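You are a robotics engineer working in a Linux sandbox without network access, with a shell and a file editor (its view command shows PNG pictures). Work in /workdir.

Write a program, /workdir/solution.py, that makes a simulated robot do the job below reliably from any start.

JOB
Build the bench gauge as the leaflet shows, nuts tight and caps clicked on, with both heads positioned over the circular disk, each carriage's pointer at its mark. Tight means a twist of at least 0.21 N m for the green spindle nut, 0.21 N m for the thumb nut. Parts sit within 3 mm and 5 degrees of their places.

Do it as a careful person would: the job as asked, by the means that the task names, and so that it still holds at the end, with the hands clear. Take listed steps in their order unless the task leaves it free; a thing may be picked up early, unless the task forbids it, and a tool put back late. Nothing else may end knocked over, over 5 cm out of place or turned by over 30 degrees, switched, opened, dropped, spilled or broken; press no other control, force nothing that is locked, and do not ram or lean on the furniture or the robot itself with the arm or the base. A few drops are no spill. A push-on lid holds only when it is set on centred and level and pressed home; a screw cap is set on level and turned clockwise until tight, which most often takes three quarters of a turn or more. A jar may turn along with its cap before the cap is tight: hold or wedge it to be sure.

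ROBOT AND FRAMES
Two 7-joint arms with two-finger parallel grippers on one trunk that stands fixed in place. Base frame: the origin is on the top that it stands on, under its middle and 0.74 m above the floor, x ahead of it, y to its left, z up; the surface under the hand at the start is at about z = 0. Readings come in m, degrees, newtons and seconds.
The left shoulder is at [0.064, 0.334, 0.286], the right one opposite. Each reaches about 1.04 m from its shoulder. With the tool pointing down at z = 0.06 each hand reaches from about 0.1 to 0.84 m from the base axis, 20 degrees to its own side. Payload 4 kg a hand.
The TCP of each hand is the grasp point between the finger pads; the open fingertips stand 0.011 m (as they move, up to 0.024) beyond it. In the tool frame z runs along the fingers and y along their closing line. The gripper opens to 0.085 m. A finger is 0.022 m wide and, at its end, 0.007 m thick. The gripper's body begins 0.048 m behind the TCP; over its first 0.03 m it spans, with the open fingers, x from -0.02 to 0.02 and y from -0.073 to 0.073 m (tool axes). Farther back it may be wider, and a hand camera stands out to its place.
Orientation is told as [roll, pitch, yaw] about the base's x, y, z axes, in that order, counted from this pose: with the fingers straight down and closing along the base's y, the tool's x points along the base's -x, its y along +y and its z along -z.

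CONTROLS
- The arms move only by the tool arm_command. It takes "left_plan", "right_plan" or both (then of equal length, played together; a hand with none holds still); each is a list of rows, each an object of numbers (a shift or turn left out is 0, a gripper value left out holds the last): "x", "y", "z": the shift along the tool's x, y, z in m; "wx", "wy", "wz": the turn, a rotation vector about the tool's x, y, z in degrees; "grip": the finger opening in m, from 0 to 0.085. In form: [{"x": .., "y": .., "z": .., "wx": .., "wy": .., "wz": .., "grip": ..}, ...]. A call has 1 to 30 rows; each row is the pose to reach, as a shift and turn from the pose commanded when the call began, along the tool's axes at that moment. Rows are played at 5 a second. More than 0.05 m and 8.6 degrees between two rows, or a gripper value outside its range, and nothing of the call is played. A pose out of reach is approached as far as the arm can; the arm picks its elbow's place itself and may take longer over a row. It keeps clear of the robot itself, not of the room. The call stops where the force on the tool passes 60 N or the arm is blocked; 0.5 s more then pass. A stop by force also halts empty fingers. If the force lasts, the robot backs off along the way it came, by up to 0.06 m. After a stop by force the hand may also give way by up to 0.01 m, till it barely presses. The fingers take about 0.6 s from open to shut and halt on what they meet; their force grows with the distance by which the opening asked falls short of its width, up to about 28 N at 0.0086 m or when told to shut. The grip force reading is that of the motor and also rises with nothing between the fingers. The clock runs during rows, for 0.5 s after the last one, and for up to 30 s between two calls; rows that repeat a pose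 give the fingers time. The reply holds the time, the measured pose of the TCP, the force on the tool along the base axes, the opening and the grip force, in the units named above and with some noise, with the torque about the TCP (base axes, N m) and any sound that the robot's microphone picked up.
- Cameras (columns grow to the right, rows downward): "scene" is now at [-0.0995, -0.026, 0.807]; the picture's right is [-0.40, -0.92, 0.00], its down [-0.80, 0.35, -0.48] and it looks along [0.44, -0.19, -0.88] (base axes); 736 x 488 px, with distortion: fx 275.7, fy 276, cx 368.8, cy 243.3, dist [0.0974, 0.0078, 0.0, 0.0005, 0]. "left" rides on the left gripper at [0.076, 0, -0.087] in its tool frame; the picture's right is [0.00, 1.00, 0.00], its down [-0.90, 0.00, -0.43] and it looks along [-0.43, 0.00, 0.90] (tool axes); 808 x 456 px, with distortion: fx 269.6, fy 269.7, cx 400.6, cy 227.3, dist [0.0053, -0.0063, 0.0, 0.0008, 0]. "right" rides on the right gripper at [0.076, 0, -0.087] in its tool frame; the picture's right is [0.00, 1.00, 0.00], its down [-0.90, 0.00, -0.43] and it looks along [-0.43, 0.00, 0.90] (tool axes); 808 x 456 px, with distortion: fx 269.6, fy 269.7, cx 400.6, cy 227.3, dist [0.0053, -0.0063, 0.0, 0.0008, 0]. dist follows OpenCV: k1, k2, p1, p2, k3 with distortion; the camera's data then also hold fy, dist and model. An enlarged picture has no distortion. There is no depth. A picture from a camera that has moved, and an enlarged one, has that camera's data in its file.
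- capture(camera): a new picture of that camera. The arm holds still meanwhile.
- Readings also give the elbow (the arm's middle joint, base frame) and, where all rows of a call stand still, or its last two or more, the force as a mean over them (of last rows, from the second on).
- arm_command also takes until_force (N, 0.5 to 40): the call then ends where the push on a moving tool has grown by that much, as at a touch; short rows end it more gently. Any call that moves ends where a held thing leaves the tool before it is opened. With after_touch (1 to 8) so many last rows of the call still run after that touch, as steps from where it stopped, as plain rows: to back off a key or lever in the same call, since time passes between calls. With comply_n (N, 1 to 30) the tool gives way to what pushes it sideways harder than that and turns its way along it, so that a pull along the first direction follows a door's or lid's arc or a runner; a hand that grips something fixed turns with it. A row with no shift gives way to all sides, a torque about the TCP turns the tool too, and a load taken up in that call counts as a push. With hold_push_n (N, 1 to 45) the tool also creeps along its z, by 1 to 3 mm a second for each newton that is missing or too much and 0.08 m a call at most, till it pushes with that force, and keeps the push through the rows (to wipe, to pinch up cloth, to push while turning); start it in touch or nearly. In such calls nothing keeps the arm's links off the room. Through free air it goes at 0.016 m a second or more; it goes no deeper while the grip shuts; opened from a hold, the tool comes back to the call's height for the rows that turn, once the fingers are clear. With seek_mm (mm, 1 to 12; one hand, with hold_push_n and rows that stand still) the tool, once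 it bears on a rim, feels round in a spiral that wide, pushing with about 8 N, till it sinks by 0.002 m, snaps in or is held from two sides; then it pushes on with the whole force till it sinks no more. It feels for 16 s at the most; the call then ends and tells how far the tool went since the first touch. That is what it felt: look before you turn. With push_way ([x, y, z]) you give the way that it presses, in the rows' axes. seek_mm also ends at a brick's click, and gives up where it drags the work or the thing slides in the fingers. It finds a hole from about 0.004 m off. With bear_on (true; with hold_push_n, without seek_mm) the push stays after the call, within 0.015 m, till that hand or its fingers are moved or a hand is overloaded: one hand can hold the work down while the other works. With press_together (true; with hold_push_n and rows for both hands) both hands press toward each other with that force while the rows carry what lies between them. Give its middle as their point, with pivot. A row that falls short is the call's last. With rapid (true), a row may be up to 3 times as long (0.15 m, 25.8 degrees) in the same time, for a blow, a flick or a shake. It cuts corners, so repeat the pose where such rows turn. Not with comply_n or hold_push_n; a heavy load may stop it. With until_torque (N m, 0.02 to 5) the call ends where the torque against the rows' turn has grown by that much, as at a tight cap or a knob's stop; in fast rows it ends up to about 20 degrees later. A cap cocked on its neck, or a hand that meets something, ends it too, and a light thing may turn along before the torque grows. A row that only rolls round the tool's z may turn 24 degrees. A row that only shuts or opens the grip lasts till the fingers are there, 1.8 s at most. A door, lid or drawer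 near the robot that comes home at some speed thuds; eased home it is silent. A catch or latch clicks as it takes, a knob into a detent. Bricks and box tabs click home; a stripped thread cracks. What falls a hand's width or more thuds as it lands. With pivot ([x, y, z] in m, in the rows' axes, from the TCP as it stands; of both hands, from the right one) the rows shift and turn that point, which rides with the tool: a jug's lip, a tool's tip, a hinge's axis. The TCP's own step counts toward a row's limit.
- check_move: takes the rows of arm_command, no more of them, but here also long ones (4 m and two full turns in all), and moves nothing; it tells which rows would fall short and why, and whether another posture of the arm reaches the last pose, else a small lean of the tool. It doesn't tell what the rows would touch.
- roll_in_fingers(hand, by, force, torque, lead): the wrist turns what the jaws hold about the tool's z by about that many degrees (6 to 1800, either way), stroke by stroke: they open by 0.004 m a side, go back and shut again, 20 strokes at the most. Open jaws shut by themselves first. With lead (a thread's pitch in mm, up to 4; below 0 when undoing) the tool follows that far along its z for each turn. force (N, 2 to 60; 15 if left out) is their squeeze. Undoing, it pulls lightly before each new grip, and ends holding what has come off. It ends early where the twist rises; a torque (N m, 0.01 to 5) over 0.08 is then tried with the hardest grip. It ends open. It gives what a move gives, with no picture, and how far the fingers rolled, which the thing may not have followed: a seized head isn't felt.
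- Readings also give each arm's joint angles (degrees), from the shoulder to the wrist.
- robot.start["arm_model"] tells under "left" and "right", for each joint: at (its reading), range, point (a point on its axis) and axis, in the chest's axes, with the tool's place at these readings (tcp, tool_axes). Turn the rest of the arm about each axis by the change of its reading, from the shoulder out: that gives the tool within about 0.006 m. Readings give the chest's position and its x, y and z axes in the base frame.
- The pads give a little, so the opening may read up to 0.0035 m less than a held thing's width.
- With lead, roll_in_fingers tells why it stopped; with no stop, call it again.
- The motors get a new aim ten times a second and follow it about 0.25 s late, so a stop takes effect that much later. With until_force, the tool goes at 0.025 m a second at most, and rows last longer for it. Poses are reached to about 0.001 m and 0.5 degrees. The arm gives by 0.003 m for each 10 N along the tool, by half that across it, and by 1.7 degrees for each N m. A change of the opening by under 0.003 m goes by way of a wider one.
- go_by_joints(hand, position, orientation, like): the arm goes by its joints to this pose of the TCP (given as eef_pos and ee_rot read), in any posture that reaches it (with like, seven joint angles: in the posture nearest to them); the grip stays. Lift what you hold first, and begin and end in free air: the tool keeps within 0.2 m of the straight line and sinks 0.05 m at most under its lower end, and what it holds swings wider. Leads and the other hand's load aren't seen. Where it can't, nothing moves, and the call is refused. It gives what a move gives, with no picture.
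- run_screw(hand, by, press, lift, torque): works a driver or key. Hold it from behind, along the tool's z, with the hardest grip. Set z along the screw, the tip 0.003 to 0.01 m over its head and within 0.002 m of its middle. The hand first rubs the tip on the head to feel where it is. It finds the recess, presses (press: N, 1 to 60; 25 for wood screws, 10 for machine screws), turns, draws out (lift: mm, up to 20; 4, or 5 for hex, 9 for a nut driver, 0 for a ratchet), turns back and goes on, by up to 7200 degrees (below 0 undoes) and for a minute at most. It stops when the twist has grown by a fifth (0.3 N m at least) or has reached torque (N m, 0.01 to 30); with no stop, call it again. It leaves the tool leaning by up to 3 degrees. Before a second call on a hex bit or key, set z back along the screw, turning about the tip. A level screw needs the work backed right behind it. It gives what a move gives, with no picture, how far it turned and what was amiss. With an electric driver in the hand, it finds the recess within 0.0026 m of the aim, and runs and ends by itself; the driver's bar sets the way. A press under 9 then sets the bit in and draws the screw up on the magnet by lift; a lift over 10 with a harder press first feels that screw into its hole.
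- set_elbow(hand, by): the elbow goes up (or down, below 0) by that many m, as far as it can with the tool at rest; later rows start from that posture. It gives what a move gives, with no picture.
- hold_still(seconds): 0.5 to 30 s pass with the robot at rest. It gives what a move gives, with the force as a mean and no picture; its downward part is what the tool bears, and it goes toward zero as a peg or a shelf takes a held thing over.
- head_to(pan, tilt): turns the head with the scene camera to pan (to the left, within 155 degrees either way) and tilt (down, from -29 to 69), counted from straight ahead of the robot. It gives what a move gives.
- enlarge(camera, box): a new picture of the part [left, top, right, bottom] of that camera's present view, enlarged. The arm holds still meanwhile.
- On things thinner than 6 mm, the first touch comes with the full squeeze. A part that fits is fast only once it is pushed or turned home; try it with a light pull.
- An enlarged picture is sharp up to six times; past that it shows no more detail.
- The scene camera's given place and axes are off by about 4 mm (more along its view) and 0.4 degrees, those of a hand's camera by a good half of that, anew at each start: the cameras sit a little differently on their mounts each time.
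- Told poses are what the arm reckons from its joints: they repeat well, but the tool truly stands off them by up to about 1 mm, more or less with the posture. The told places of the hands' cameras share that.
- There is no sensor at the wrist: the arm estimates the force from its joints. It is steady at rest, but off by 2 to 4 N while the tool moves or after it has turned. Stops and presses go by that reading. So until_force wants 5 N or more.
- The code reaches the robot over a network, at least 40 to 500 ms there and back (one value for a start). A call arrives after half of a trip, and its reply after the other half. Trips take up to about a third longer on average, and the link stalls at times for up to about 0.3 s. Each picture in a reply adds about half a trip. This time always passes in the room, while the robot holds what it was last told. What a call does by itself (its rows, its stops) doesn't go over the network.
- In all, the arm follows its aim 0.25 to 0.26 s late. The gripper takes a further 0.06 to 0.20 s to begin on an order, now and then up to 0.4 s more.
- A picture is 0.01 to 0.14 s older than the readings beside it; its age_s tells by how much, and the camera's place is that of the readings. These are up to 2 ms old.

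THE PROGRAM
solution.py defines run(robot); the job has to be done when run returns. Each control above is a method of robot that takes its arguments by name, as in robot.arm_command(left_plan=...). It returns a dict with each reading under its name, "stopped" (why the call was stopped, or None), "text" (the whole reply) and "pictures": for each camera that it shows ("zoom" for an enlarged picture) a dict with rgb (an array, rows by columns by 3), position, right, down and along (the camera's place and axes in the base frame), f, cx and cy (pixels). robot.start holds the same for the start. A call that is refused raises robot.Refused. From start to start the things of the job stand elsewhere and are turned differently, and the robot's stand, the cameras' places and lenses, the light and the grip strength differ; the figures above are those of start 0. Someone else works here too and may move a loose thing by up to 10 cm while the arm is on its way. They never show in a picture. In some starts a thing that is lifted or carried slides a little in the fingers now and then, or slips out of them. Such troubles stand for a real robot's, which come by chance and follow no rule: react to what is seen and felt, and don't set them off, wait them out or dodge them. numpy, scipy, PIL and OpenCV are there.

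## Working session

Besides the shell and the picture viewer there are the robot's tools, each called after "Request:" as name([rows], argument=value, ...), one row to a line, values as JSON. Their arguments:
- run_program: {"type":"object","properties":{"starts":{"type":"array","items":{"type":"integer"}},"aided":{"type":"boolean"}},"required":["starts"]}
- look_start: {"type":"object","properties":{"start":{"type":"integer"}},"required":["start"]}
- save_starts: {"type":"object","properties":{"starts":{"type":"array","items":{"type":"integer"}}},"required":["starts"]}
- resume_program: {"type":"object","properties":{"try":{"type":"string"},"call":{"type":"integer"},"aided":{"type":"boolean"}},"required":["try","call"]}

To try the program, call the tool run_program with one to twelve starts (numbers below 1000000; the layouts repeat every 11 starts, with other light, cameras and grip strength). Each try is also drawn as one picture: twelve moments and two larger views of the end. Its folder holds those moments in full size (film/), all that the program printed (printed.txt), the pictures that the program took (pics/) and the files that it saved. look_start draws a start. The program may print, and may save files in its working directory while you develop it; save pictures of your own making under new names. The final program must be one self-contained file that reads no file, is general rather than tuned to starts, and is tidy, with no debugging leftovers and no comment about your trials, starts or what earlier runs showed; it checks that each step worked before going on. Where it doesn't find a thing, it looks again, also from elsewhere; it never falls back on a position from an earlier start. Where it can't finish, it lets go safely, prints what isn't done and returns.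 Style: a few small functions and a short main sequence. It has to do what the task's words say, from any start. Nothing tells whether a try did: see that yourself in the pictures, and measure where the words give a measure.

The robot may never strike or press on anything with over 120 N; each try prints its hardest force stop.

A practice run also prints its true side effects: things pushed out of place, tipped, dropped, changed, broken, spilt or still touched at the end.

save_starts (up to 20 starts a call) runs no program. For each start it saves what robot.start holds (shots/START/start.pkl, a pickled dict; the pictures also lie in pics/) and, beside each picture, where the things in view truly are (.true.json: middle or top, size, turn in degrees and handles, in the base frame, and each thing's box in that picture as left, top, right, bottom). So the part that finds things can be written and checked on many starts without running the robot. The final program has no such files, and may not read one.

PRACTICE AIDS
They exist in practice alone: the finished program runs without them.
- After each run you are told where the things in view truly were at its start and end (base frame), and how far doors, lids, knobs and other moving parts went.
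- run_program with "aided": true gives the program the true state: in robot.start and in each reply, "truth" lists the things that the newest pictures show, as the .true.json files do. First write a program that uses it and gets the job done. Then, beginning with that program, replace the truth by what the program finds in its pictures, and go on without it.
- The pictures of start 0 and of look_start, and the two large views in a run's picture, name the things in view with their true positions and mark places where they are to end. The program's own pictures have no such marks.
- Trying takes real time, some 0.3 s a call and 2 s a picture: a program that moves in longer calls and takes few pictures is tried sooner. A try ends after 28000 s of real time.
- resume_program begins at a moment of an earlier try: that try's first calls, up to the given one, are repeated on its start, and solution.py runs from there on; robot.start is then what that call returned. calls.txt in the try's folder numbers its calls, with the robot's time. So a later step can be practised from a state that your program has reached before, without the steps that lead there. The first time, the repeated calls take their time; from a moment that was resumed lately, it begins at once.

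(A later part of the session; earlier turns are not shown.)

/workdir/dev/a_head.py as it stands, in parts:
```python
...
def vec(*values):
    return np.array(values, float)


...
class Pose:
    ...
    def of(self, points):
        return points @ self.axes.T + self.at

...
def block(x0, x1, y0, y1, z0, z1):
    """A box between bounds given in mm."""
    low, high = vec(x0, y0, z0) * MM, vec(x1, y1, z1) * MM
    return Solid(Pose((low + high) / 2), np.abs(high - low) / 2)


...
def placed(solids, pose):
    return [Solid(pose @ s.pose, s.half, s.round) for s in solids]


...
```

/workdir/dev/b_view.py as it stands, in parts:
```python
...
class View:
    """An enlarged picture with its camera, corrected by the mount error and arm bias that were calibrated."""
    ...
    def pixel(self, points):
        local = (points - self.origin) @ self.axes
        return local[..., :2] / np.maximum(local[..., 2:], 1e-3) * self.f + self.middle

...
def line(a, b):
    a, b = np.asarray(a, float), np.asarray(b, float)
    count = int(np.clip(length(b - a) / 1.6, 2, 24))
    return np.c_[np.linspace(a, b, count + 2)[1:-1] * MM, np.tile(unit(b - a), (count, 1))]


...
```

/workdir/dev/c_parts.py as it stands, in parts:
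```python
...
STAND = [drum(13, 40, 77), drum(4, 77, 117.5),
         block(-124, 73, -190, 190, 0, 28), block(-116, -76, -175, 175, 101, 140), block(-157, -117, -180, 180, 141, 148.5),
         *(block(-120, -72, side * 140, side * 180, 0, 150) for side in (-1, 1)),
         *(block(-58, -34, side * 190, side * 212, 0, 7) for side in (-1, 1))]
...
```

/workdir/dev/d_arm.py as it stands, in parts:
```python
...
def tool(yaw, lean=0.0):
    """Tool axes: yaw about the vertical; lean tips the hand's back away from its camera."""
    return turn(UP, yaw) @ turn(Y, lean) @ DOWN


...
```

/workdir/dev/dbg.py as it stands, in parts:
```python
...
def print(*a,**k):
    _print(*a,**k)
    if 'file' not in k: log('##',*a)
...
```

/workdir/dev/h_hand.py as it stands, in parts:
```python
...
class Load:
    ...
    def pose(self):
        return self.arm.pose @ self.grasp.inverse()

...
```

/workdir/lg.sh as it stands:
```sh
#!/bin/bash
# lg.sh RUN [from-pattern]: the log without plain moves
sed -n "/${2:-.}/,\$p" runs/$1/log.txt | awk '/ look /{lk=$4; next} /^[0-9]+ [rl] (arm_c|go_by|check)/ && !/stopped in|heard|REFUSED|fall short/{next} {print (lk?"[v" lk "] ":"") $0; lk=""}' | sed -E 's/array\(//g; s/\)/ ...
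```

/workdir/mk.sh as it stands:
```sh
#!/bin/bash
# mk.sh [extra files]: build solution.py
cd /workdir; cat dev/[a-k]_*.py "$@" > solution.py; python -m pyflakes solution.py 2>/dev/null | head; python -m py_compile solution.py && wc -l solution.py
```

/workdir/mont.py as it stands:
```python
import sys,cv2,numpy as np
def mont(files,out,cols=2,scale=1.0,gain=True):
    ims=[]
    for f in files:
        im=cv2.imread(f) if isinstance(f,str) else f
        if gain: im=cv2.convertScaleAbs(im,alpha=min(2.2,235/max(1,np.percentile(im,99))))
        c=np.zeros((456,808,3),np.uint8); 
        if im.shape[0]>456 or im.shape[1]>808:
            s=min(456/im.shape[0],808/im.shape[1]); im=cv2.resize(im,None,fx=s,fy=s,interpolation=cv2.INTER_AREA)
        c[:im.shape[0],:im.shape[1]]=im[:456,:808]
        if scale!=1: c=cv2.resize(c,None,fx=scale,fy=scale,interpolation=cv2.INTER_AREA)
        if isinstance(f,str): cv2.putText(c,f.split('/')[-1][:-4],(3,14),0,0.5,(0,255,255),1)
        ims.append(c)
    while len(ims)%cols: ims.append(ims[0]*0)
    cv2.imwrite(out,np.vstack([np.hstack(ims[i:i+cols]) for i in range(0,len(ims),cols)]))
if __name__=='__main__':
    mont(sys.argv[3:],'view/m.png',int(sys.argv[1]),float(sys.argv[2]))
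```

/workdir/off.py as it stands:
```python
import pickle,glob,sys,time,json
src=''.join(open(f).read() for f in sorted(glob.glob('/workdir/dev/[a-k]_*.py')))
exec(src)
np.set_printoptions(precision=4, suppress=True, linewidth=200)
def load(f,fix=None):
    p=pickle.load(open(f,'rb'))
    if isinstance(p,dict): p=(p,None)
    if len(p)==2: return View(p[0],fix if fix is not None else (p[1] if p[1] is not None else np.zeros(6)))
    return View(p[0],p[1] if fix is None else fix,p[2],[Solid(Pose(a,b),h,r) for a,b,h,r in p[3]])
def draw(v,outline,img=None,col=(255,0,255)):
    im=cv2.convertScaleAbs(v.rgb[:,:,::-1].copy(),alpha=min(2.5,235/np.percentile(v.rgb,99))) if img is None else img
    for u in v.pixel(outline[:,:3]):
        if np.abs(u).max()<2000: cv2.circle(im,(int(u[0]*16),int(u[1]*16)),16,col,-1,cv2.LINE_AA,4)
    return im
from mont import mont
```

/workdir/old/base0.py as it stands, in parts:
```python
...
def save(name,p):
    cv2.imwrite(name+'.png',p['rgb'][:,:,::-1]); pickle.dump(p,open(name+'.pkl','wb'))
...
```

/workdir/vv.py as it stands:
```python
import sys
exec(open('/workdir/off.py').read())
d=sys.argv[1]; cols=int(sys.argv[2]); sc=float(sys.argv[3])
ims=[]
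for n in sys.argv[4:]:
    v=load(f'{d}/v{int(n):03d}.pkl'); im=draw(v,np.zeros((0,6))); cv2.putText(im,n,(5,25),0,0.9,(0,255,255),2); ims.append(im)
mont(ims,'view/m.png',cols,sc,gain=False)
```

```bash
cd /workdir && ./lg.sh 027_start23 "===== heads" 230 | head -n 50; echo; ./lg.sh 027_start24 "===== spindle nut" 230 | head -n 50
```

```text
===== heads 1280.6 2152
[v78] base head bracket [ 283.9 -178.1 154. ] yaw 0.5 tilt 0.0 s 0.71 [0.0179 0.2288 0. ]
[v80] measured sensor head [286.3 228. 8.2] yaw 144.7 tilt 78.2 s 0.62 was sensor head [286.8 228.7 9. ] yaw 144.3 tilt 78.3 s 0.57
662 r check right hand would fall short: row 15, 16 (row 15: joint 6, 7 at its end (1 is at the shoulder; short by 0.043 m and 111.0 degrees; another posture of the arm reaches the last pose
664 r check right hand would fall short: row 15, 16 (row 15: joint 6, 7 at its end (1 is at the shoulder; short by 0.043 m and 111.0 degrees; another posture of the arm reaches the last pose
666 r check right hand would fall short: row 15, 16 (row 15: joint 6, 7 at its end (1 is at the shoulder; short by 0.043 m and 111.0 degrees; another posture of the arm reaches the last pose
669 r check right hand would fall short: row 15, 16 (row 15: joint 6, 7 at its end (1 is at the shoulder; short by 0.043 m and 111.0 degrees; another posture of the arm reaches the last pose
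671 r check right hand would fall short: row 15, 16 (row 15: joint 6, 7 at its end (1 is at the shoulder; short by 0.043 m and 111.0 degrees; another posture of the arm reaches the last pose
[v81] take sensor head [285.7 228.2 8.2] yaw 144.4 tilt 78.2 s 0.57 was sensor head [286.3 228. 8.2] yaw 144.6 tilt 78.2 s 0.57 right lean 75 0.057999999999999996
[v82] inhand sensor head [(0.69, [-0.1, 0. , 0. ], 0.0, (0.69, [ 0. , -0. , -0.2], 0.2]
[v84] measured sensor head [339.8 120.3 8.3] yaw -133.0 tilt 78.1 s 0.57 was sensor head [339.6 120.1 9. ] yaw -135.0 tilt 78.3 s 0.57
[v85] take sensor head [339.6 120.2 8.3] yaw -133.7 tilt 78.1 s 0.58 was sensor head [339.8 120.3 8.3] yaw -133.9 tilt 78.1 s 0.57 right lean 75 0.057999999999999996
[v86] inhand sensor head [(0.68, [-0.2, -0. , 0. ], 0.0, (0.69, [-0.1, -0. , -0.3], 0.4]
[v88] measured sensor head [340.5 120.9 8.9] yaw -135.4 tilt 78.2 s 0.56 was sensor head [340.5 119.9 9. ] yaw -135.0 tilt 78.3 s 0.57
[v89] take sensor head [340.5 120.8 8.9] yaw -134.9 tilt 78.2 s 0.55 was sensor head [340.5 120.9 8.9] yaw -135.2 tilt 78.2 s 0.57 right lean 75 0.057999999999999996
[v90] inhand sensor head [(0.61, [-0.2, -0. , 0. ], 0.0, (0.63, [-0.7, -0. , 0.6], 0.1]
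[v92] measured sensor head [359.9 99.9 8.3] yaw -135.3 tilt 78.4 s 0.59 was sensor head [360.2 100. 9. ] yaw -135.0 tilt 78.3 s 0.57
[v93] take sensor head [359.8 100.1 8.3] yaw -134.8 tilt 78.4 s 0.59 was sensor head [359.9 99.9 8.3] yaw -135.0 tilt 78.4 s 0.57 right lean 75 0.057999999999999996
[v94] inhand sensor head [(0.61, [-0.2, 0. , 0. ], 0.0, (0.61, [-0.2, 0. , 0. ], 0.1]
[v96] measured sensor head [380.3 80.1 8.2] yaw -134.6 tilt 78.0 s 0.56 was sensor head [380.2 79.8 9. ] yaw -135.0 tilt 78.3 s 0.57
## no grasp was found for the sensor head
[v97] base head bracket [ 284. -178.3 154. ] yaw 0.5 tilt 0.0 s 0.72 [ 0.0133 -0.2562 0. ]
[v99] measured sensor head [380.7 80.6 8.8] yaw -134.4 tilt 78.5 s 0.62 was sensor head [380.3 80.1 8.2] yaw -134.6 tilt 78.0 s 0.57
[v100] take sensor head [380.3 80.2 8.8] yaw -135.5 tilt 78.5 s 0.60 was sensor head [380.7 80.6 8.8] yaw -135.6 tilt 78.5 s 0.57 right lean 75 0.057999999999999996
[v101] inhand sensor head [(0.63, [-0.4, 0. , 0. ], 0.0, (0.63, [-0.5, 0. , 0.1], -0.0]
[v103] measured sensor head [380.4 80.4 8.6] yaw -136.1 tilt 78.3 s 0.56 was sensor head [380.4 80. 9. ] yaw -135.0 tilt 78.3 s 0.57
[v104] take sensor head [380.3 80.4 8.6] yaw -135.4 tilt 78.3 s 0.60 was sensor head [380.4 80.4 8.6] yaw -135.4 tilt 78.3 s 0.57 right lean 75 0.057999999999999996
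[v105] inhand sensor head [(0.64, [-0.5, -0. , -0. ], 0.0, (0.64, [-0.6, -0. , 0.1], 0.1]
[v107] measured sensor head [379.5 80.5 7.9] yaw -134.9 tilt 77.8 s 0.61 was sensor head [380.2 80.3 9. ] yaw -135.0 tilt 78.3 s 0.57
[v108] take sensor head [379.5 80.4 7.9] yaw -134.9 tilt 77.8 s 0.65 was sensor head [379.5 80.5 7.9] yaw -134.9 tilt 77.8 s 0.57 right lean 90 0.057999999999999996
[v109] inhand sensor head [(0.54, [-0.3, -0. , -0. ], 0.0, (0.59, [-1. , -0. , -0.1], 1.2]
[v110] inhand sensor head [(0.58, [-0.4, 0. , 0. ], 0.0, (0.64, [ 0.2, -0. , -1.8], 1.2]
[v112] measured sensor head [ 339.7 -581. 8.8] yaw 134.8 tilt 78.4 s 0.58 was sensor head [ 339.8 -580. 9. ] yaw 135.0 tilt 78.3 s 0.57
[v113] take sensor head [ 340.1 -580.9 8.8] yaw 134.5 tilt 78.4 s 0.58 was sensor head [ 339.7 -581. 8.8] yaw 134.4 tilt 78.4 s 0.57 right lean 75 0.057999999999999996
[v114] inhand sensor head [(0.79, [-0.6, 0. , -0. ], 0.0, (0.8, [-0.3, 0. , -0.4], 0.3]
[v115] inhand sensor head [(0.67, [-0.5, -0. , -0. ], 0.0, (0.67, [-0.4, 0. , -0.3], 0.2]
[v117] measured sensor head [339.5 121.1 8.3] yaw -134.8 tilt 78.1 s 0.55 was sensor head [340.7 120.1 9. ] yaw -135.0 tilt 78.3 s 0.57
## no grasp was found for the sensor head
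[v118] base head bracket [ 284.1 -178.4 154. ] yaw 0.5 tilt 0.0 s 0.73 [ 0.1718 -0.0424 0. ]
[v120] measured sensor head [339.2 121.4 7.4] yaw -133.8 tilt 78.4 s 0.63 was sensor head [339.5 121.1 8.3] yaw -134.8 tilt 78.1 s 0.57
[v121] take sensor head [340.8 121.7 7.4] yaw 45.5 tilt 78.4 s 0.74 was sensor head [339.2 121.4 7.4] yaw 45.5 tilt 78.4 s 0.57 left lean 75 0.057999999999999996
[v122] inhand sensor head [(np.float64(0.5, [-1.2, -0. , 0. ], 0.0, (0.73, [ 0.9, -0. , -1. ], 0.5]
937 l arm_c {'until_force': 6} t 1749.4 [377.4 43. 37.3] [0.0, -3.8, 134.9] F [0.5, 0.2, 0.9] w 0.0432 j3 20.1 j7 21.5 ex 0.2222 tz 0.06 ['stopped in row 2 (left hand: the force on the tool']
[v124] measured sensor head [320.5 100.2 8.2] yaw 135.1 tilt 78.4 s 0.67 was sensor head [320.5 99.8 9. ] yaw 135.0 tilt 78.3 s 0.57
[v125] take sensor head [320.1 100. 8.2] yaw -44.5 tilt 78.4 s 0.76 was sensor head [320.5 100.2 8.2] yaw -44.9 tilt 78.4 s 0.57 right lean 30 0.057999999999999996
[v126] inhand sensor head [(0.66, [-0.6, 0. , -0. ], 0.0, (0.66, [-0.7, 0. , -0.1], -0.1]
968 r arm_c {'until_force': 7} t 1807.0 [ 328.6 -177.4 193.3] [0.0, -29.9, -179.5] F [-1.8, -0.8, 1.9] w 0.0432 j3 20.5 j7 -6.3 ex 0.2361 tz -0.12 ['stopped in row 14 (right hand: the force on the tool']
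short sensor head [-0.3073 0.6003 -0.2314]
[v127] confirm sensor head [ 324.7 -177.5 104. ] yaw -179.5 tilt 0.0 s 0.68 [-0.1782 0.4638 0. ]
[v128] base head bracket [ 284.2 -261.7 154. ] yaw 2.4 tilt 0.0 s 0.71 [ 0.5197 -3.2419 0. ]

===== spindle nut 641.0 1186
[v54] take green spindle nut [ 482.5 -189.6 -0. ] yaw -165.0 tilt 0.0 s 0.58 was green spindle nut [ 482.1 -189.6 -0. ] yaw -165.0 tilt 0.0 s 0.86 right lean 0 0.0466
[v55] inhand green spindle nut [(0.29, [-0.1, -0. , -0. ], 0.0, (0.52, [-2.4, -0. , 3.7], -2.2]
## the green spindle nut sits askew in the fingers
[v56] inhand green spindle nut [(0.46, [-0.3, -0. , 0. ], 0.0, (0.5, [ 1. , 0. , -1.2], 1.9]
[v57] inhand green spindle nut [(0.52, [-0.2, -0. , 0. ], 0.0, (0.55, [ 0.4, 0. , -0.6], 0.9]
[v58] take green spindle nut [ 462.6 -279.8 0. ] yaw -180.0 tilt 0.0 s 0.61 was green spindle nut [ 460.3 -280.1 0. ] yaw -180.0 tilt 0.0 s 0.86 right lean 0 0.0466
[v59] inhand green spindle nut [(0.37, [ 0.9, -0. , 0. ], 0.0, (0.53, [-1.4, 0. , 2.4], -1.9]
## the green spindle nut sits askew in the fingers
[v60] inhand green spindle nut [(0.5, [-0.5, 0. , 0. ], 0.0, (0.51, [-0.6, -0. , 0.2], 0.1]
[v61] inhand green spindle nut [(0.55, [ 0.3, -0. , 0. ], 0.0, (0.51, [ 1.5, -0. , -1.1], 3.3]
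[v62] take green spindle nut [ 462.1 -259.9 0. ] yaw -165.0 tilt 0.0 s 0.59 was green spindle nut [ 460.4 -259.9 0. ] yaw -165.0 tilt 0.0 s 0.86 right lean 0 0.0466
[v63] inhand green spindle nut [(0.35, [-0.7, -0. , -0. ], 0.0, (0.51, [-3.2, 0. , 2.7], -1.9]
## the green spindle nut sits askew in the fingers
[v64] inhand green spindle nut [(0.5, [ 0.1, 0. , -0. ], 0.0, (0.53, [ 0.3, -0. , 0.1], 0.9]
[v65] inhand green spindle nut [(0.5, [-0., 0., 0.], 0.0, (0.49, [ 2.1, -0. , -2.1], 4.3]
[v66] take green spindle nut [ 462.3 -280.3 0. ] yaw -180.0 tilt 0.0 s 0.62 was green spindle nut [ 459.7 -280.5 0. ] yaw -180.0 tilt 0.0 s 0.86 right lean 0 0.0466
[v67] inhand green spindle nut [(0.37, [-0.2, -0. , -0. ], 0.0, (0.48, [-0.4, -0. , 0.4], 2.1]
404 r arm_c {'until_force': 6} t 771.3 [ 325. -270.2 145.1] [-0.1, 0.2, -165.1] F [1.2, -1.2, 0.6] w 0.032 j3 31.0 j7 13.1 ex 0.126 tz 0.06 ['stopped in row 4 (right hand: the force on the tool']
short green spindle nut 7.700502898137118
448 r roll_ {'by': 400} t 901.5 [ 324.2 -269.9 137.7] [0.4, -0.3, -139.0] F [0.2, -0.4, 0.1] w 0.0491 j3 -40.4 j7 9.2 ex 0.159 tz 0.03 ['fingers rolled: 259.0', 'strokes: 4', 'stopped: the twist at the wrist rose to the torque ask
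short green spindle nut 0.3003435645399233
[v68] confirm green spindle nut [ 324.8 -269.6 108. ] yaw -165.0 tilt 0.0 s 0.59 [0.2638 0.5532 0. ]
===== carriages 912.3 1595
[v69] pointer blue mark [ 249.1 -228.1 0. ] yaw 0.0 tilt 0.0 s 0.80 blue carriage [ 248.1 -135.2 -0. ] yaw 0.0 tilt 0.0 s 0.65
[v70] pointer blue mark [ 248.9 -228.1 0. ] yaw 0.0 tilt 0.0 s 0.85 blue carriage [ 248.8 -228.8 0. ] yaw 0.0 tilt 0.0 s 0.65
[v71] pointer red mark [ 248.8 -311.9 0. ] yaw 0.0 tilt 0.0 s 0.76 red carriage [ 248.1 -404.6 -0. ] yaw 0.0 tilt 0.0 s 0.71
[v72] pointer red mark [ 246.9 -311.3 0. ] yaw 0.0 tilt 0.0 s 0.56 red carriage [ 248.1 -310. -0. ] yaw 0.0 tilt 0.0 s 0.70
[v73] pointer red mark [ 246.7 -311.5 0. ] yaw 0.0 tilt 0.0 s 0.55 red carriage [ 248. -311.3 -0. ] yaw 0.0 tilt 0.0 s 0.69
===== brackets 1020.5 1714
[v74] base blue carriage [ 248.2 -228.6 0. ] yaw 0.2 tilt 0.0 s 0.62 [-0.6079 0.1748 0. ]
[v75] take head bracket [ 350.9 -753.5 0. ] yaw -98.6 tilt 0.0 s 0.81 was head bracket [ 351.9 -752.3 0. ] yaw -98.5 tilt 0.0 s 0.65 right lean 0 0.049999999999999996
[v76] inhand head bracket [(0.43, [ 0.2, -0. , -0. ], 0.0, (0.64, [0.3, 0. , 1.5], 1.6]
short head bracket [ 1.0652 0.3363 -0.196 ]
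[v77] confirm head bracket [ 284. -228.3 154. ] yaw 0.2 tilt 0.0 s 0.75 [1.1184 0.2173 0. ]
[v78] base red carriage [ 247.8 -311.4 0. ] yaw -0.1 tilt 0.0 s 0.65 [-0.2149 -0.1049 0. ]
[v79] take head bracket [ 117.8 -606.1 0. ] yaw -69.8 tilt 0.0 s 0.64 was head bracket [ 117.9 -605.5 0. ] yaw -69.8 tilt 0.0 s 0.78 right lean 0 0.049999999999999996
[v80] inhand head bracket [(0.58, [-0.3, 0. , -0. ], 0.0, (0.62, [ 0.9, 0. , -0.2], 1.5]
567 r arm_c {'until_force': 7} t 1116.5 [ 323.4 -311.1 199.6] [0.3, -0.3, 179.5] F [-0.2, -1.7, 1.2] w 0.036 j3 -41.1 j7 -9.6 ex 0.084 tz -0.04 ['stopped in row 3 (right hand: the force on the tool']
568 r arm_c {'hold_push_n': 12, 'seek_mm': 4} t 1130.5 [ 325.6 -308.5 175.5] [0.0, -3.7, -178.4] F [-1.7, -1.6, 2.4] w 0.036 j3 -39.2 j7 -13.2 ex 0.126 tz -0.11 ['the right tool went since the first touch: [0.0015, 0.003, -0.0041]
short head bracket [ 1.408 1.7436 -1.5656]
[v81] confirm head bracket [ 284.1 -309.4 154. ] yaw 0.8 tilt 0.0 s 0.71 [1.6074 2.0692 0. ]
[v82] confirm2 head bracket [ 283.4 -309.5 153.5] yaw 0.8 tilt 0.8 s 0.69 [ 0.9063 1.9714 -0.5212]
===== thumb nuts 1145.9 1894
[v83] base head bracket [ 283.3 -228.5 154. ] yaw 0.1 tilt 0.0 s 0.68 [-0.6937 -0.2371 0. ]
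[v84] take thumb nut [370.7 142.8 -0. ] yaw -120.0 tilt 0.0 s 0.62 was thumb nut [370.2 142.5 -0. ] yaw -120.0 tilt 0.0 s 0.80 right lean 0 0.0436
[v85] inhand thumb nut [(0.38, [0.3, 0. , 0. ], 0.0, (0.44, [-1.3, -0. , 2. ], -0.9]
602 r arm_c {'until_force': 6} t 1184.0 [ 248.6 -228.9 203.7] [0.0, -0.1, -164.3] F [-0.2, -0.6, 0.4] w 0.0292 j3 10.7 j7 -13.7 ex 0.0359 tz 0.05 ['stopped in row 3 (right hand: the force on the tool']
short thumb nut 8.501101996217065
652 r roll_ {'by': 400} t 1319.3 [ 248.8 -228.2 196.5] [-0.1, -0.2, -91.2] F [-0.9, -2.0, -1.9] w 0.0444 j3 68.7 j7 17.0 ex 0.1698 tz -0.1 ['fingers rolled: 11.0', 'strokes: 2', 'stopped: the twist at the wrist rose to the torque 
```

```bash
cd /workdir && grep -n -B14 -A3 "fingers did not get" runs/027_start28/log.txt | cut -c1-260 | head -60; python vv.py runs/027_start24 2 0.9 55 59 63 67
```

```text
599-564 r check every row is in reach
600-565 r arm_c  t 1237.7 [ 254.4 -244.   291.7] [0.0, 15.1, 150.1] F [0.6, 1.4, 0.9] w 0.0853 j3 -2.1 j7 -79.0 ex -0.026 tz -0.16 
601-567 r look 70
602-base head bracket [ 283.6 -261.2  154. ] yaw 0.2 tilt 0.0 s 0.72 [-0.456  -0.4402  0.    ]
603-568 r go_by  t 1248.0 [265.6  22.  300.1] [0.1, -0.2, -89.9] F [1.3, -2.2, 1.6] w 0.0853 j3 -4.5 j7 29.2 ex 0.123 tz -0.21 
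604-569 r check every row is in reach
605-570 r arm_c  t 1250.3 [265.2  21.7 109.3] [0.0, -0.1, -90.0] F [2.5, -0.6, 1.6] w 0.0435 j3 -2.6 j7 28.5 ex 0.1721 tz -0.18 
606-571 r check every row is in reach
607-573 r look 71
608-take thumb nut [264.8  20.6  -0. ] yaw -90.0 tilt 0.0 s 0.67 was thumb nut [265.5  21.3  -0. ] yaw -90.0 tilt 0.0 s 0.80 right lean 0 0.0436
609-574 r arm_c  t 1255.5 [264.7  20.2  50.8] [0.0, -0.1, -90.0] F [3.2, -1.2, 2.7] w 0.0435 j3 -2.5 j7 27.9 ex 0.195 tz -0.2 
610-575 r arm_c {'until_force': 10} t 1256.8 [264.3  20.7  50.8] [0.0, 0.0, -90.0] F [0.2, -0.1, 1.2] w 0.0435 j3 -2.5 j7 27.7 ex 0.194 tz 0.07 ['stopped in row 2 (right hand): the force on the tool']
611-576 r arm_c  t 1257.8 [264.3  20.6  50.8] [0.0, 0.1, -90.0] F [-0.1, -0.3, 1.1] w 0.0435 j3 -2.6 j7 27.7 ex 0.194 tz 0.08 
612-577 r arm_c  t 1259.4 [265.1  21.3 110. ] [0.1, 0.2, -90.0] F [-0.4, -0.7, -2.1] w 0.0435 j3 -3.6 j7 28.0 ex 0.1741 tz -0.19 
613:## the fingers did not get the thumb nut
614-578 r arm_c  t 1261.3 [265.   20.5 299.6] [0.0, 0.2, -90.0] F [-0.3, 0.4, -2.6] w 0.0435 j3 -5.8 j7 29.1 ex 0.1241 tz -0.03 
615-579 r go_by  t 1267.7 [ 254.4 -244.3  300.1] [-0.1, 15.1, 150.0] F [-2.5, 0.2, -3.0] w 0.0435 j3 -3.0 j7 -77.8 ex -0.031 tz 0.17 
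616-580 r check every row is in reach
617-581 r arm_c  t 1269.4 [ 254.3 -244.2  291.6] [-0.1, 15.1, 150.0] F [-2.4, 0.3, -2.2] w 0.0853 j3 -3.2 j7 -78.3 ex -0.0299 tz 0.1 
618-583 r look 72
619-base head bracket [ 283.5 -261.1  154. ] yaw 0.2 tilt 0.0 s 0.72 [-0.0209  0.0798  0.    ]
620-584 r arm_c  t 1273.2 [206.2 -13.1 250.8] [0.0, 14.9, -150.2] F [-1.8, 2.4, -3.8] w 0.0853 j3 -17.1 j7 -53.3 ex 0.0741 tz -0.05 
621-586 r look 73
622-587 r arm_c  t 1279.1 [263.9  21.  108.4] [0.0, 0.0, -89.8] F [-2.5, 1.6, -1.3] w 0.0445 j3 -41.5 j7 0.2 ex 0.27 tz -0.21 
623-588 r check every row is in reach
624-590 r look 74
625-take thumb nut [264.3  20.5  -0. ] yaw -90.0 tilt 0.0 s 0.67 was thumb nut [264.4  20.8  -0. ] yaw -90.0 tilt 0.0 s 0.83 right lean 0 0.0436
626-591 r arm_c  t 1284.5 [263.7  20.5  51.2] [0.0, -0.1, -89.9] F [-0.1, -1.8, -2.1] w 0.0445 j3 -35.2 j7 -4.9 ex 0.2861 tz -0.08 
627-592 r arm_c {'until_force': 10} t 1285.8 [264.4  20.4  50.6] [0.0, -0.1, -89.9] F [0.6, 0.9, 1.0] w 0.0445 j3 -35.1 j7 -4.9 ex 0.2871 tz 0.24 ['stopped in row 2 (right hand): the force on the tool']
628-593 r arm_c  t 1286.8 [264.4  20.3  50.6] [0.1, -0.1, -89.9] F [0.5, 0.6, 0.7] w 0.0445 j3 -35.1 j7 -4.9 ex 0.2858 tz 0.22 
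629-594 r arm_c  t 1288.3 [264.7  20.6 109.9] [0.1, 0.1, -89.9] F [-1.0, 2.5, 0.4] w 0.0445 j3 -40.9 j7 0.6 ex 0.2672 tz 0.1 
630:## the fingers did not get the thumb nut
631-595 r arm_c  t 1290.3 [264.9  20.9 300.2] [0.1, 0.1, -89.9] F [-2.7, 1.4, -0.2] w 0.0439 j3 -50.0 j7 14.2 ex 0.196 tz 0.2 
632-596 r go_by  t 1295.8 [ 254.7 -244.3  300.5] [0.1, 15.1, 150.2] F [-2.8, 2.5, -0.3] w 0.0439 j3 -2.3 j7 -78.1 ex -0.0301 tz 0.3 
633-597 r check every row is in reach
```

View /workdir/view/m.png

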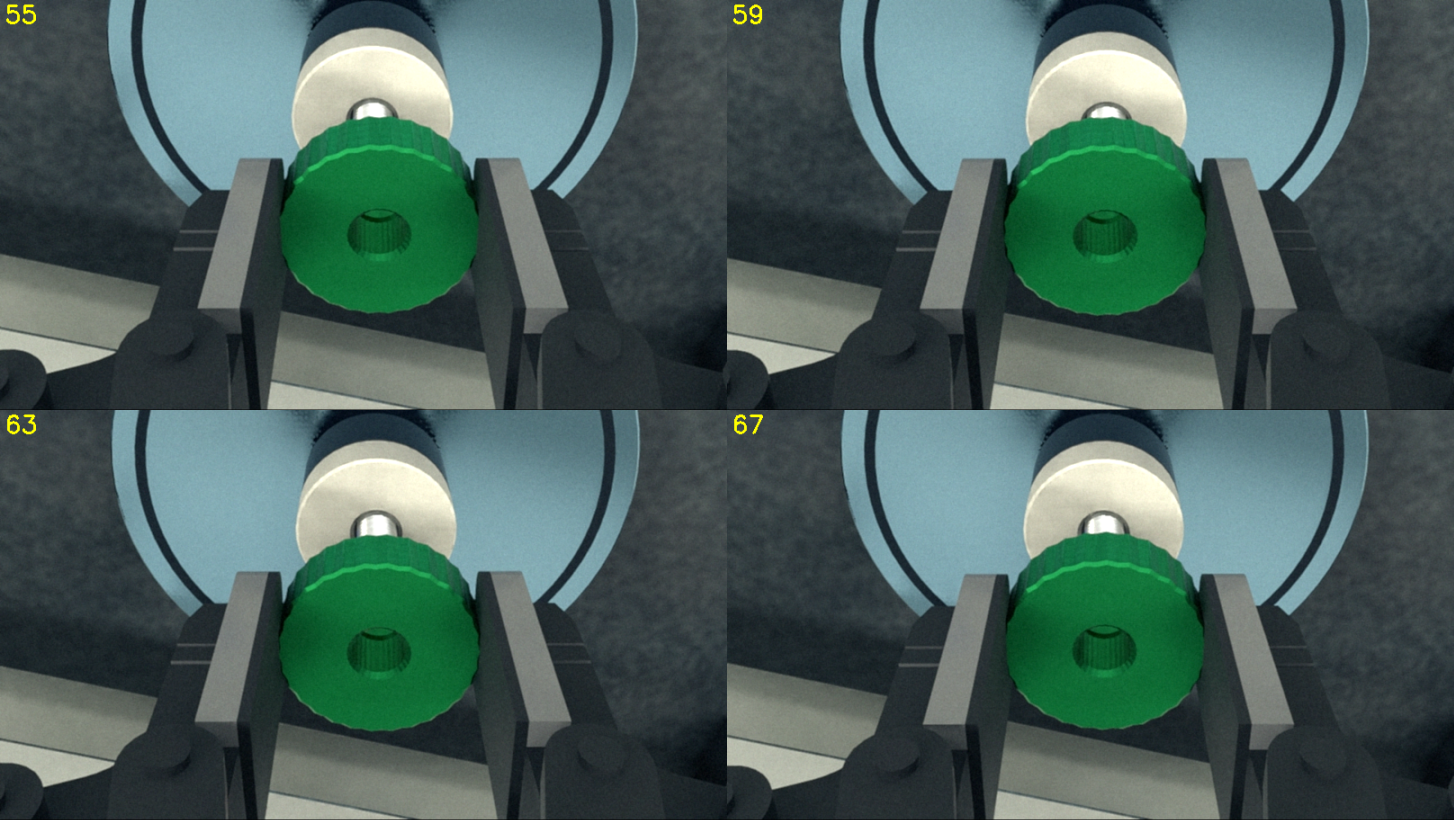

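```bash
cd /workdir && ./lg.sh 027_start28 "===== spacer" 230 | head -n 20 | grep -E "rack|head|thumb"; python vv.py runs/027_start28 2 0.8 71 73 74 76
```

```text
thumb nut [265.5 21.3 -0. ] yaw 0.0 tilt 0.0 s 0.80
thumb nut [328.9 183.2 -0. ] yaw 0.0 tilt 0.0 s 0.79
head bracket [ 230.3 -516.8 0. ] yaw 91.6 tilt 0.0 s 0.73
sensor head [188.3 219.9 0. ] yaw 0.0 tilt 0.0 s 0.69
head bracket [ 97.3 -142.2 0. ] yaw -116.8 tilt 0.0 s 0.69
rack [185.2 105.8 0. ] yaw 90.1 tilt 0.0 s 0.63
arm head [214.7 80.4 0. ] yaw 0.0 tilt 0.0 s 0.42
```

View /workdir/view/m.png

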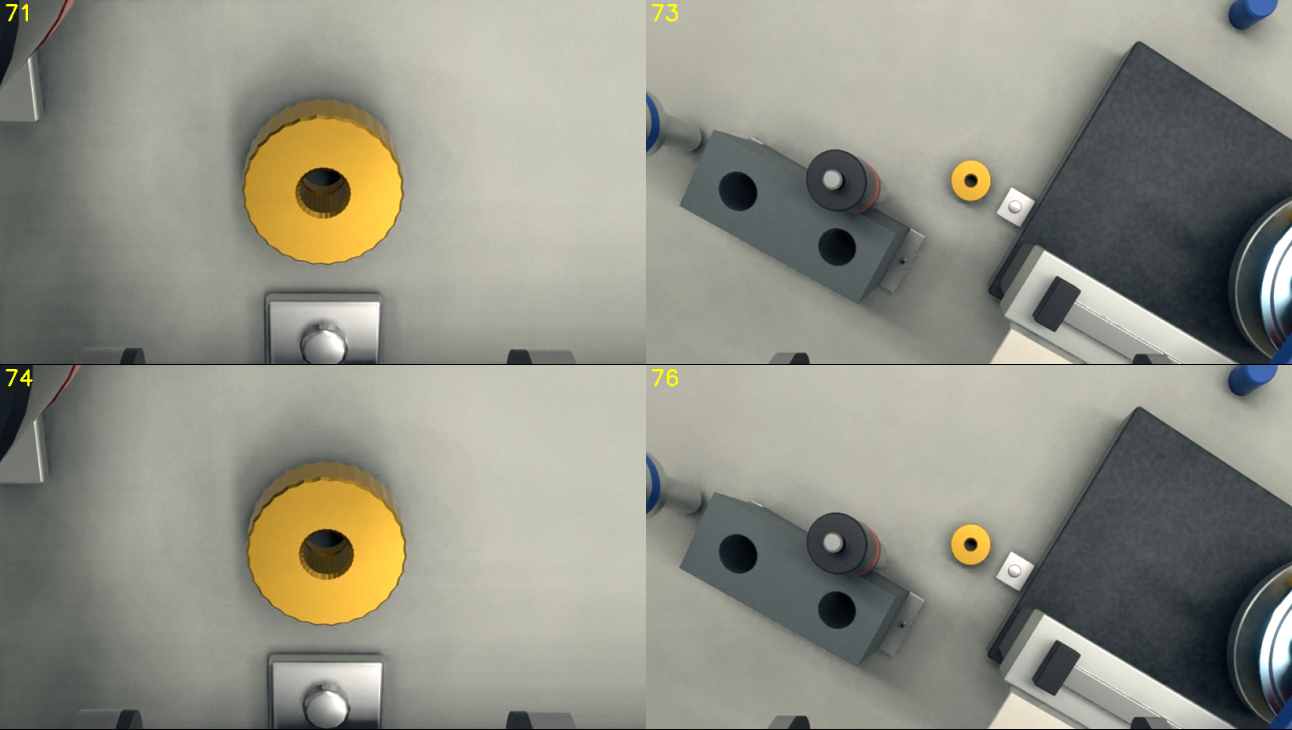

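```bash
cd /workdir && sed -n 570,578p runs/027_start28/calls.txt | cut -c1-150; cat > solution.py <<'E'
import numpy as np
from PIL import Image
def px(p,pt):
    A=np.array([p['right'],p['down'],p['along']]); l=A@(np.array(pt)-np.array(p['position'])); return l[:2]/l[2]*p['f']+(p['cx'],p['cy'])
def run(robot):
    r=robot.head_to(pan=5,tilt=62)
    p=robot.capture(camera='scene')['pictures']['scene']
    u,v=px(p,(0.264,0.03,0.12))
    z=robot.enlarge(camera='scene',box=[int(u-75),int(v-50),int(u+75),int(v+50)])['pictures']['zoom']
    Image.fromarray(z['rgb']).save('a.png')
    r=robot.go_by_joints(hand='left',position=[0.50,0.20,0.3],orientation=[0,0,0])
    for k,(pos,ori) in enumerate([([0.47,0.10,0.20],[0,45,0]),([0.47,0.03,0.15],[0,55,0]),([0.30,0.30,0.22],[-50,0,0])]):
        try:
            r=robot.go_by_joints(hand='left',position=pos,orientation=ori)
            p=robot.capture(camera='left')['pictures']['left']
            u,v=px(p,(0.264,0.03,0.12)); u=np.clip(u,202,606); v=np.clip(v,114,342)
            z=robot.enlarge(camera='left',box=[int(u-202),int(v-114),int(u+202),int(v+114)])['pictures']['zoom']
            Image.fromarray(z['rgb']).save(f'b{k}.png')
        except robot.Refused as e: print(e)
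    for k in range(4):
        r=robot.arm_command(right_plan=[{'z':0.001}]*3); print(r['right_eef_pos'],r['right_wrist_force'],r['right_ft_torque'])
E
```

```text
570 1250.3 s arm_command
571 1251.9 s check_move
572 1253.2 s hold_still
573 1253.5 s enlarge
574 1255.5 s arm_command
575 1256.8 s arm_command
576 1257.8 s arm_command
577 1259.4 s arm_command
578 1261.3 s arm_command
```

Request:
resume_program(try="027_start28", call=574)

```text
start 28: the program ran to its end; ended at 1290 s after 15 calls; force stops 0; side effects: none; picture: runs/028_start28/film.png
truly, at the start (base frame, m): brass spacer ring middle [0.481, -0.347, 0.005], turned 4.0 degrees; small turntable middle [0.371, -0.58, 0.014], turned 51.0 degrees; disk rest middle [0.131, -0.365, 0.009], turned -131.0 degrees; disk rest middle [0.274, -0.707, 0.009], turned 174.0 degrees; disk rest middle [0.096, -0.241, 0.009], turned -19.0 degrees; small circular disk middle [0.442, 0.019, 0.01], turned 86.0 degrees; clamp collar middle [0.498, -0.458, 0.005], turned -98.0 degrees; head bracket middle [0.23, -0.518, 0.006], turned -178.0 degrees; small arm head middle [0.223, 0.079, 0.067], turned 177.0 degrees; head bracket middle [0.098, -0.142, 0.006], turned -27.0 degrees; small sensor head middle [0.188, 0.219, 0.049], turned -126.0 degrees; green spindle nut middle [0.467, -0.161, 0.008], turned 137.0 degrees; thumb nut middle [0.265, 0.021, 0.008], turned -104.0 degrees; lamp cap middle [0.48, -0.239, 0.011], turned -27.0 degrees; thumb nut middle [0.329, 0.183, 0.008], turned 111.0 degrees; filter cap middle [0.465, -0.09, 0.011], turned 97.0 degrees
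truly, at the end (base frame, m): small turntable middle [0.325, -0.22, 0.064], turned 90.0 degrees; disk rest middle [0.349, -0.177, 0.069], turned -94.0 degrees; small circular disk middle [0.325, -0.22, 0.088], turned 70.0 degrees; head bracket middle [0.283, -0.178, 0.16], turned 90.0 degrees; small arm head middle [0.223, 0.079, 0.067], turned 177.0 degrees; head bracket middle [0.283, -0.261, 0.16], turned 90.0 degrees; small sensor head middle [0.188, 0.219, 0.049], turned -126.0 degrees; green spindle nut middle [0.325, -0.22, 0.115], turned 92.0 degrees; thumb nut middle [0.265, 0.021, 0.008], turned -104.0 degrees; lamp cap middle [0.48, -0.239, 0.011], turned -27.0 degrees; thumb nut middle [0.249, -0.178, 0.173], turned 40.0 degrees; filter cap middle [0.465, -0.09, 0.011], turned 97.0 degrees; blue carriage middle [0.248, -0.178, 0.148], slid to 0.0934 (shut 0.0, open 0.105); red carriage middle [0.248, -0.261, 0.148], slid to 0.0935 (shut 0.0, open 0.105)
truly, parts that move: blue carriage slides from 0 (shut) to 105 (open) mm: 93.4 at the start, 93.4 to 93.4 on the way, 93.4 at the end; red carriage slides from 0 (shut) to 105 (open) mm: 93.5 at the start, 93.5 to 93.5 on the way, 93.5 at the end
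it found no way there; nothing moved
[0.2641, 0.0204, 0.0507] [3.5, -1.9, 4.1] [0.17, 0.49, -0.18]
[0.2642, 0.0204, 0.0504] [3.2, -3.0, 7.2] [0.08, 0.55, -0.18]
[0.2641, 0.0204, 0.0504] [3.3, -2.9, 7.4] [0.09, 0.57, -0.17]
[0.2641, 0.0203, 0.0503] [3.0, -4.9, 10.3] [0.1, 0.6, -0.23]
```

```bash
cd /workdir && ./mk.sh dev/dbg.py; ls runs/028_start28; python - <<'E'
import cv2,glob,numpy as np
ims=[cv2.resize(cv2.imread(f),(800,480)) for f in sorted(glob.glob('/workdir/runs/028_start28/[ab]*.png'))]
while len(ims)<4: ims.append(ims[0]*0)
cv2.imwrite('/workdir/view/m.png',np.vstack([np.hstack(ims[:2]),np.hstack(ims[2:4])]))
E
```

```text
1951 solution.py
a.png
b0.png
b2.png
calls.txt
film
film.png
pics
printed.txt
solution.py
```

View /workdir/view/m.png

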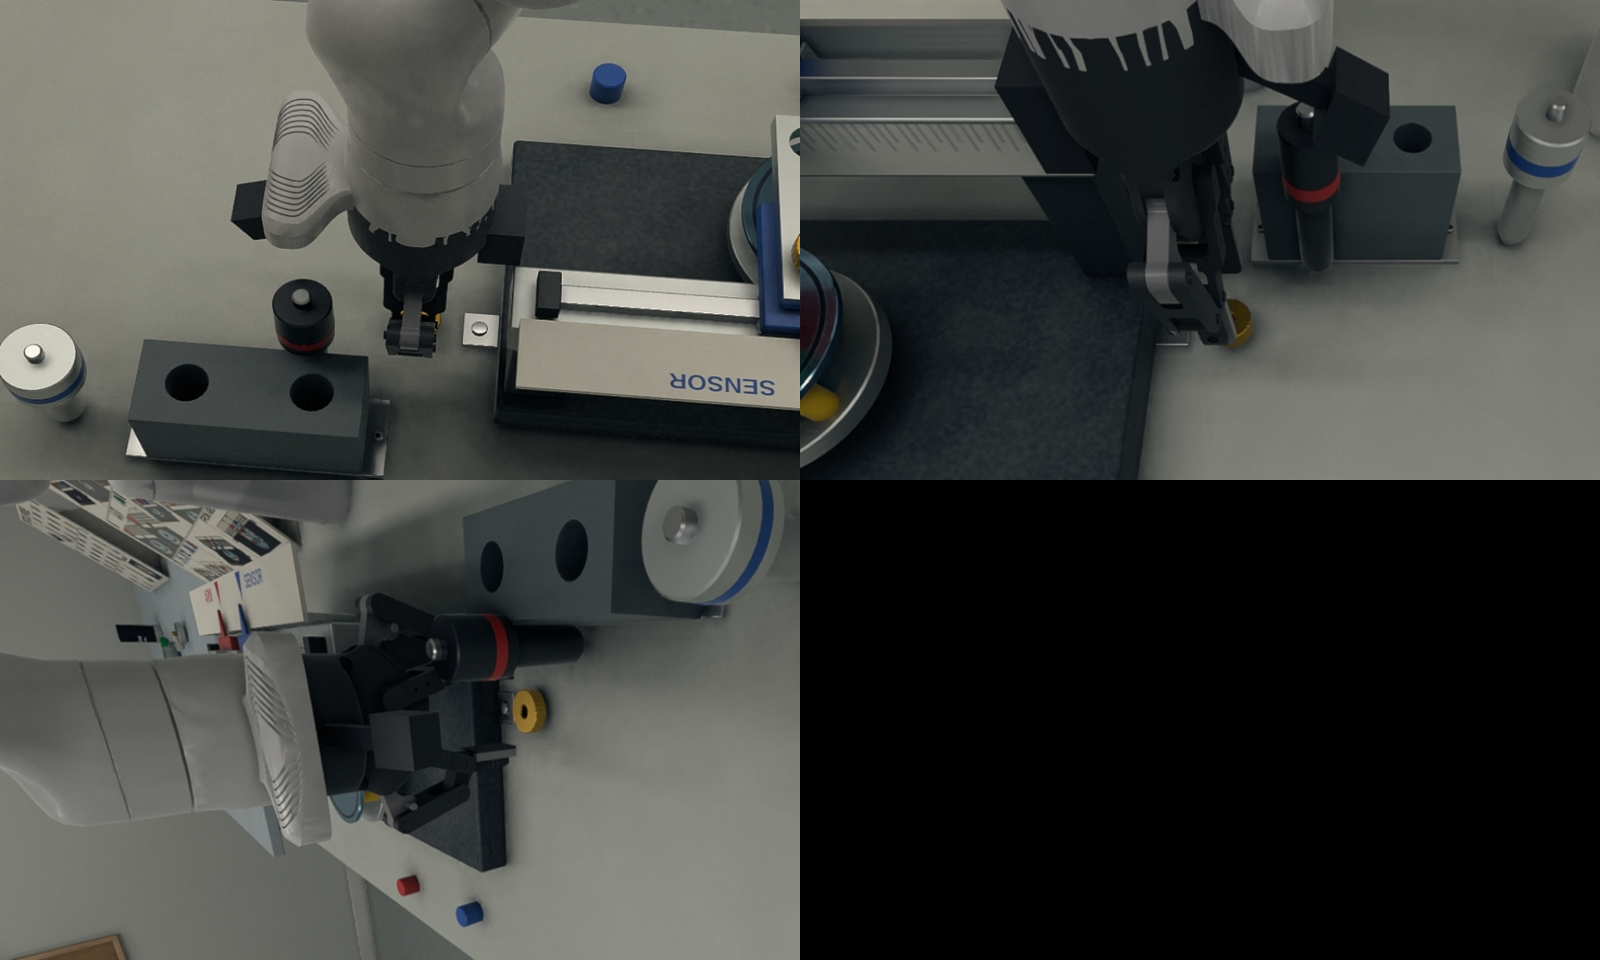

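```bash
cd /workdir && ls runs/028_start28/pics | tail -n 20; cat > t17.py <<'E'
exec(open('/workdir/off.py').read())
import sys
d='runs/028_start28/pics/'
fs=sorted(f for f in glob.glob(d+'*zoom*.png'))[-3:]
hand=Pose(vec(.2647,.0202,.0508),tool(-90))
def wire(s):
    c=np.array(list(product((-1,1),repeat=3)))*s.half
    return [(s.pose.of(a),s.pose.of(b)) for a in c for b in c if (np.abs(a-b)>0).sum()==1]
V=[]
for f in fs:
    j=json.load(open(f[:-4]+'.json')); j['rgb']=cv2.imread(f)[:,:,::-1]; V.append(View(j))
if __name__=='__main__':
  ims=[]
  for v in V[:2]:
    im=cv2.convertScaleAbs(np.uint8(255*(v.rgb[:,:,::-1]/255)**0.5)); k=1100/im.shape[1]; im=cv2.resize(im,None,fx=k,fy=k)
    for s in placed([block(40, 100, -16, 16, -114, -78),block(-54, 0, -25, 25, -118, -80)],hand)+placed([block(-120,-72,140,180,0,150)],Pose(vec(.3245,-.22,0))):
        for a,b in wire(s): cv2.line(im,tuple((v.pixel(a)*k).astype(int)),tuple((v.pixel(b)*k).astype(int)),(255,0,255),1)
    ims.append(im)
  cv2.imwrite('view/m.png',np.vstack(ims))
E
python t17.py
```

```text
626_scene.json
626_scene.png
627_zoom.json
627_zoom.png
630_left.json
630_left.png
631_zoom.json
631_zoom.png
634_left.json
634_left.png
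635_zoom.json
635_zoom.png
```

View /workdir/view/m.png

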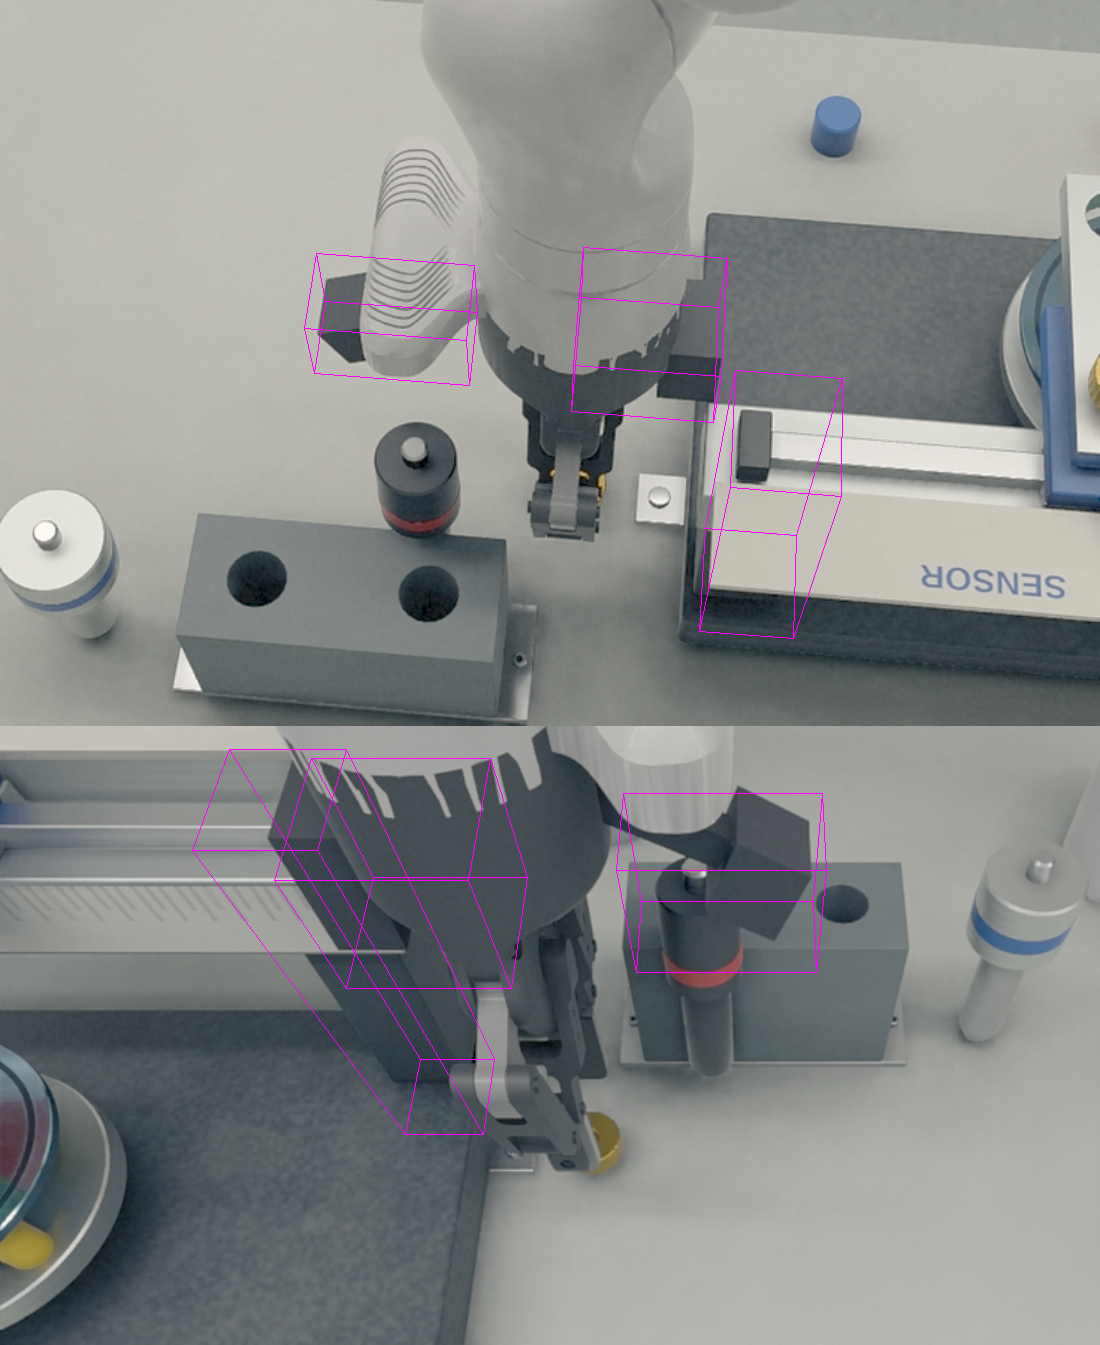

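```bash
cd /workdir && grep -h "^calib" runs/027_start28/log.txt runs/027_start27/log.txt | cut -c1-110; cat > t18.py <<'E'
exec(open('/workdir/off.py').read())
def wire(s):
    c=np.array(list(product((-1,1),repeat=3)))*s.half
    return [(s.pose.of(a),s.pose.of(b)) for a in c for b in c if (np.abs(a-b)>0).sum()==1]
G=Pose(vec(.3248,-.22,0))
def over(v,solids,k=1.4):
    im=np.uint8(255*(v.rgb[:,:,::-1]/np.percentile(v.rgb,99.5)).clip(0,1)**0.55); im=cv2.resize(im,None,fx=k,fy=k)
    for s in placed([s for s in solids if not s.round],G):
        for a,b in wire(s):
            P=np.linspace(a,b,40); ok=((P-v.origin)@v.axes)[:,2]>0.02
            if ok.sum()>1: cv2.polylines(im,[np.int32(v.pixel(P[ok])*k*16)],False,(255,0,255),1,cv2.LINE_AA,4)
    return im
if __name__=='__main__':
    ims=[over(load(f),STAND,1.0) for f in sys.argv[1:]]
    cv2.imwrite('view/m.png',np.vstack([np.hstack(ims[i:i+2]) for i in range(0,len(ims),2)]))
E
python t18.py runs/027_start28/v073.pkl runs/027_start27/v080.pkl runs/027_start28/v009.pkl runs/027_start28/v012.pkl runs/027_start28/v013.pkl runs/027_start28/v021.pkl
```

```text
calib [  -0.2693    2.0084   -0.3851   -0.1387    0.1284   -4.2589  325.1793 -219.545    39.8704] [-0.1  0.   
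calib [  -0.383     0.86      5.1504    5.0729    2.4295   -0.1962  324.8202 -220.1545   39.9224] [-0.1  0.2 -
calib [  -0.8927    0.9004   -0.134    -2.9694    1.4218    1.2606  325.1773 -220.0023   39.4617] [-0.1 -0.1  
calib [  -1.3819    2.6464    5.1267    0.9307    1.817    -2.0241  325.4408 -221.1996   39.9134] [ 0.   0.1 -
```

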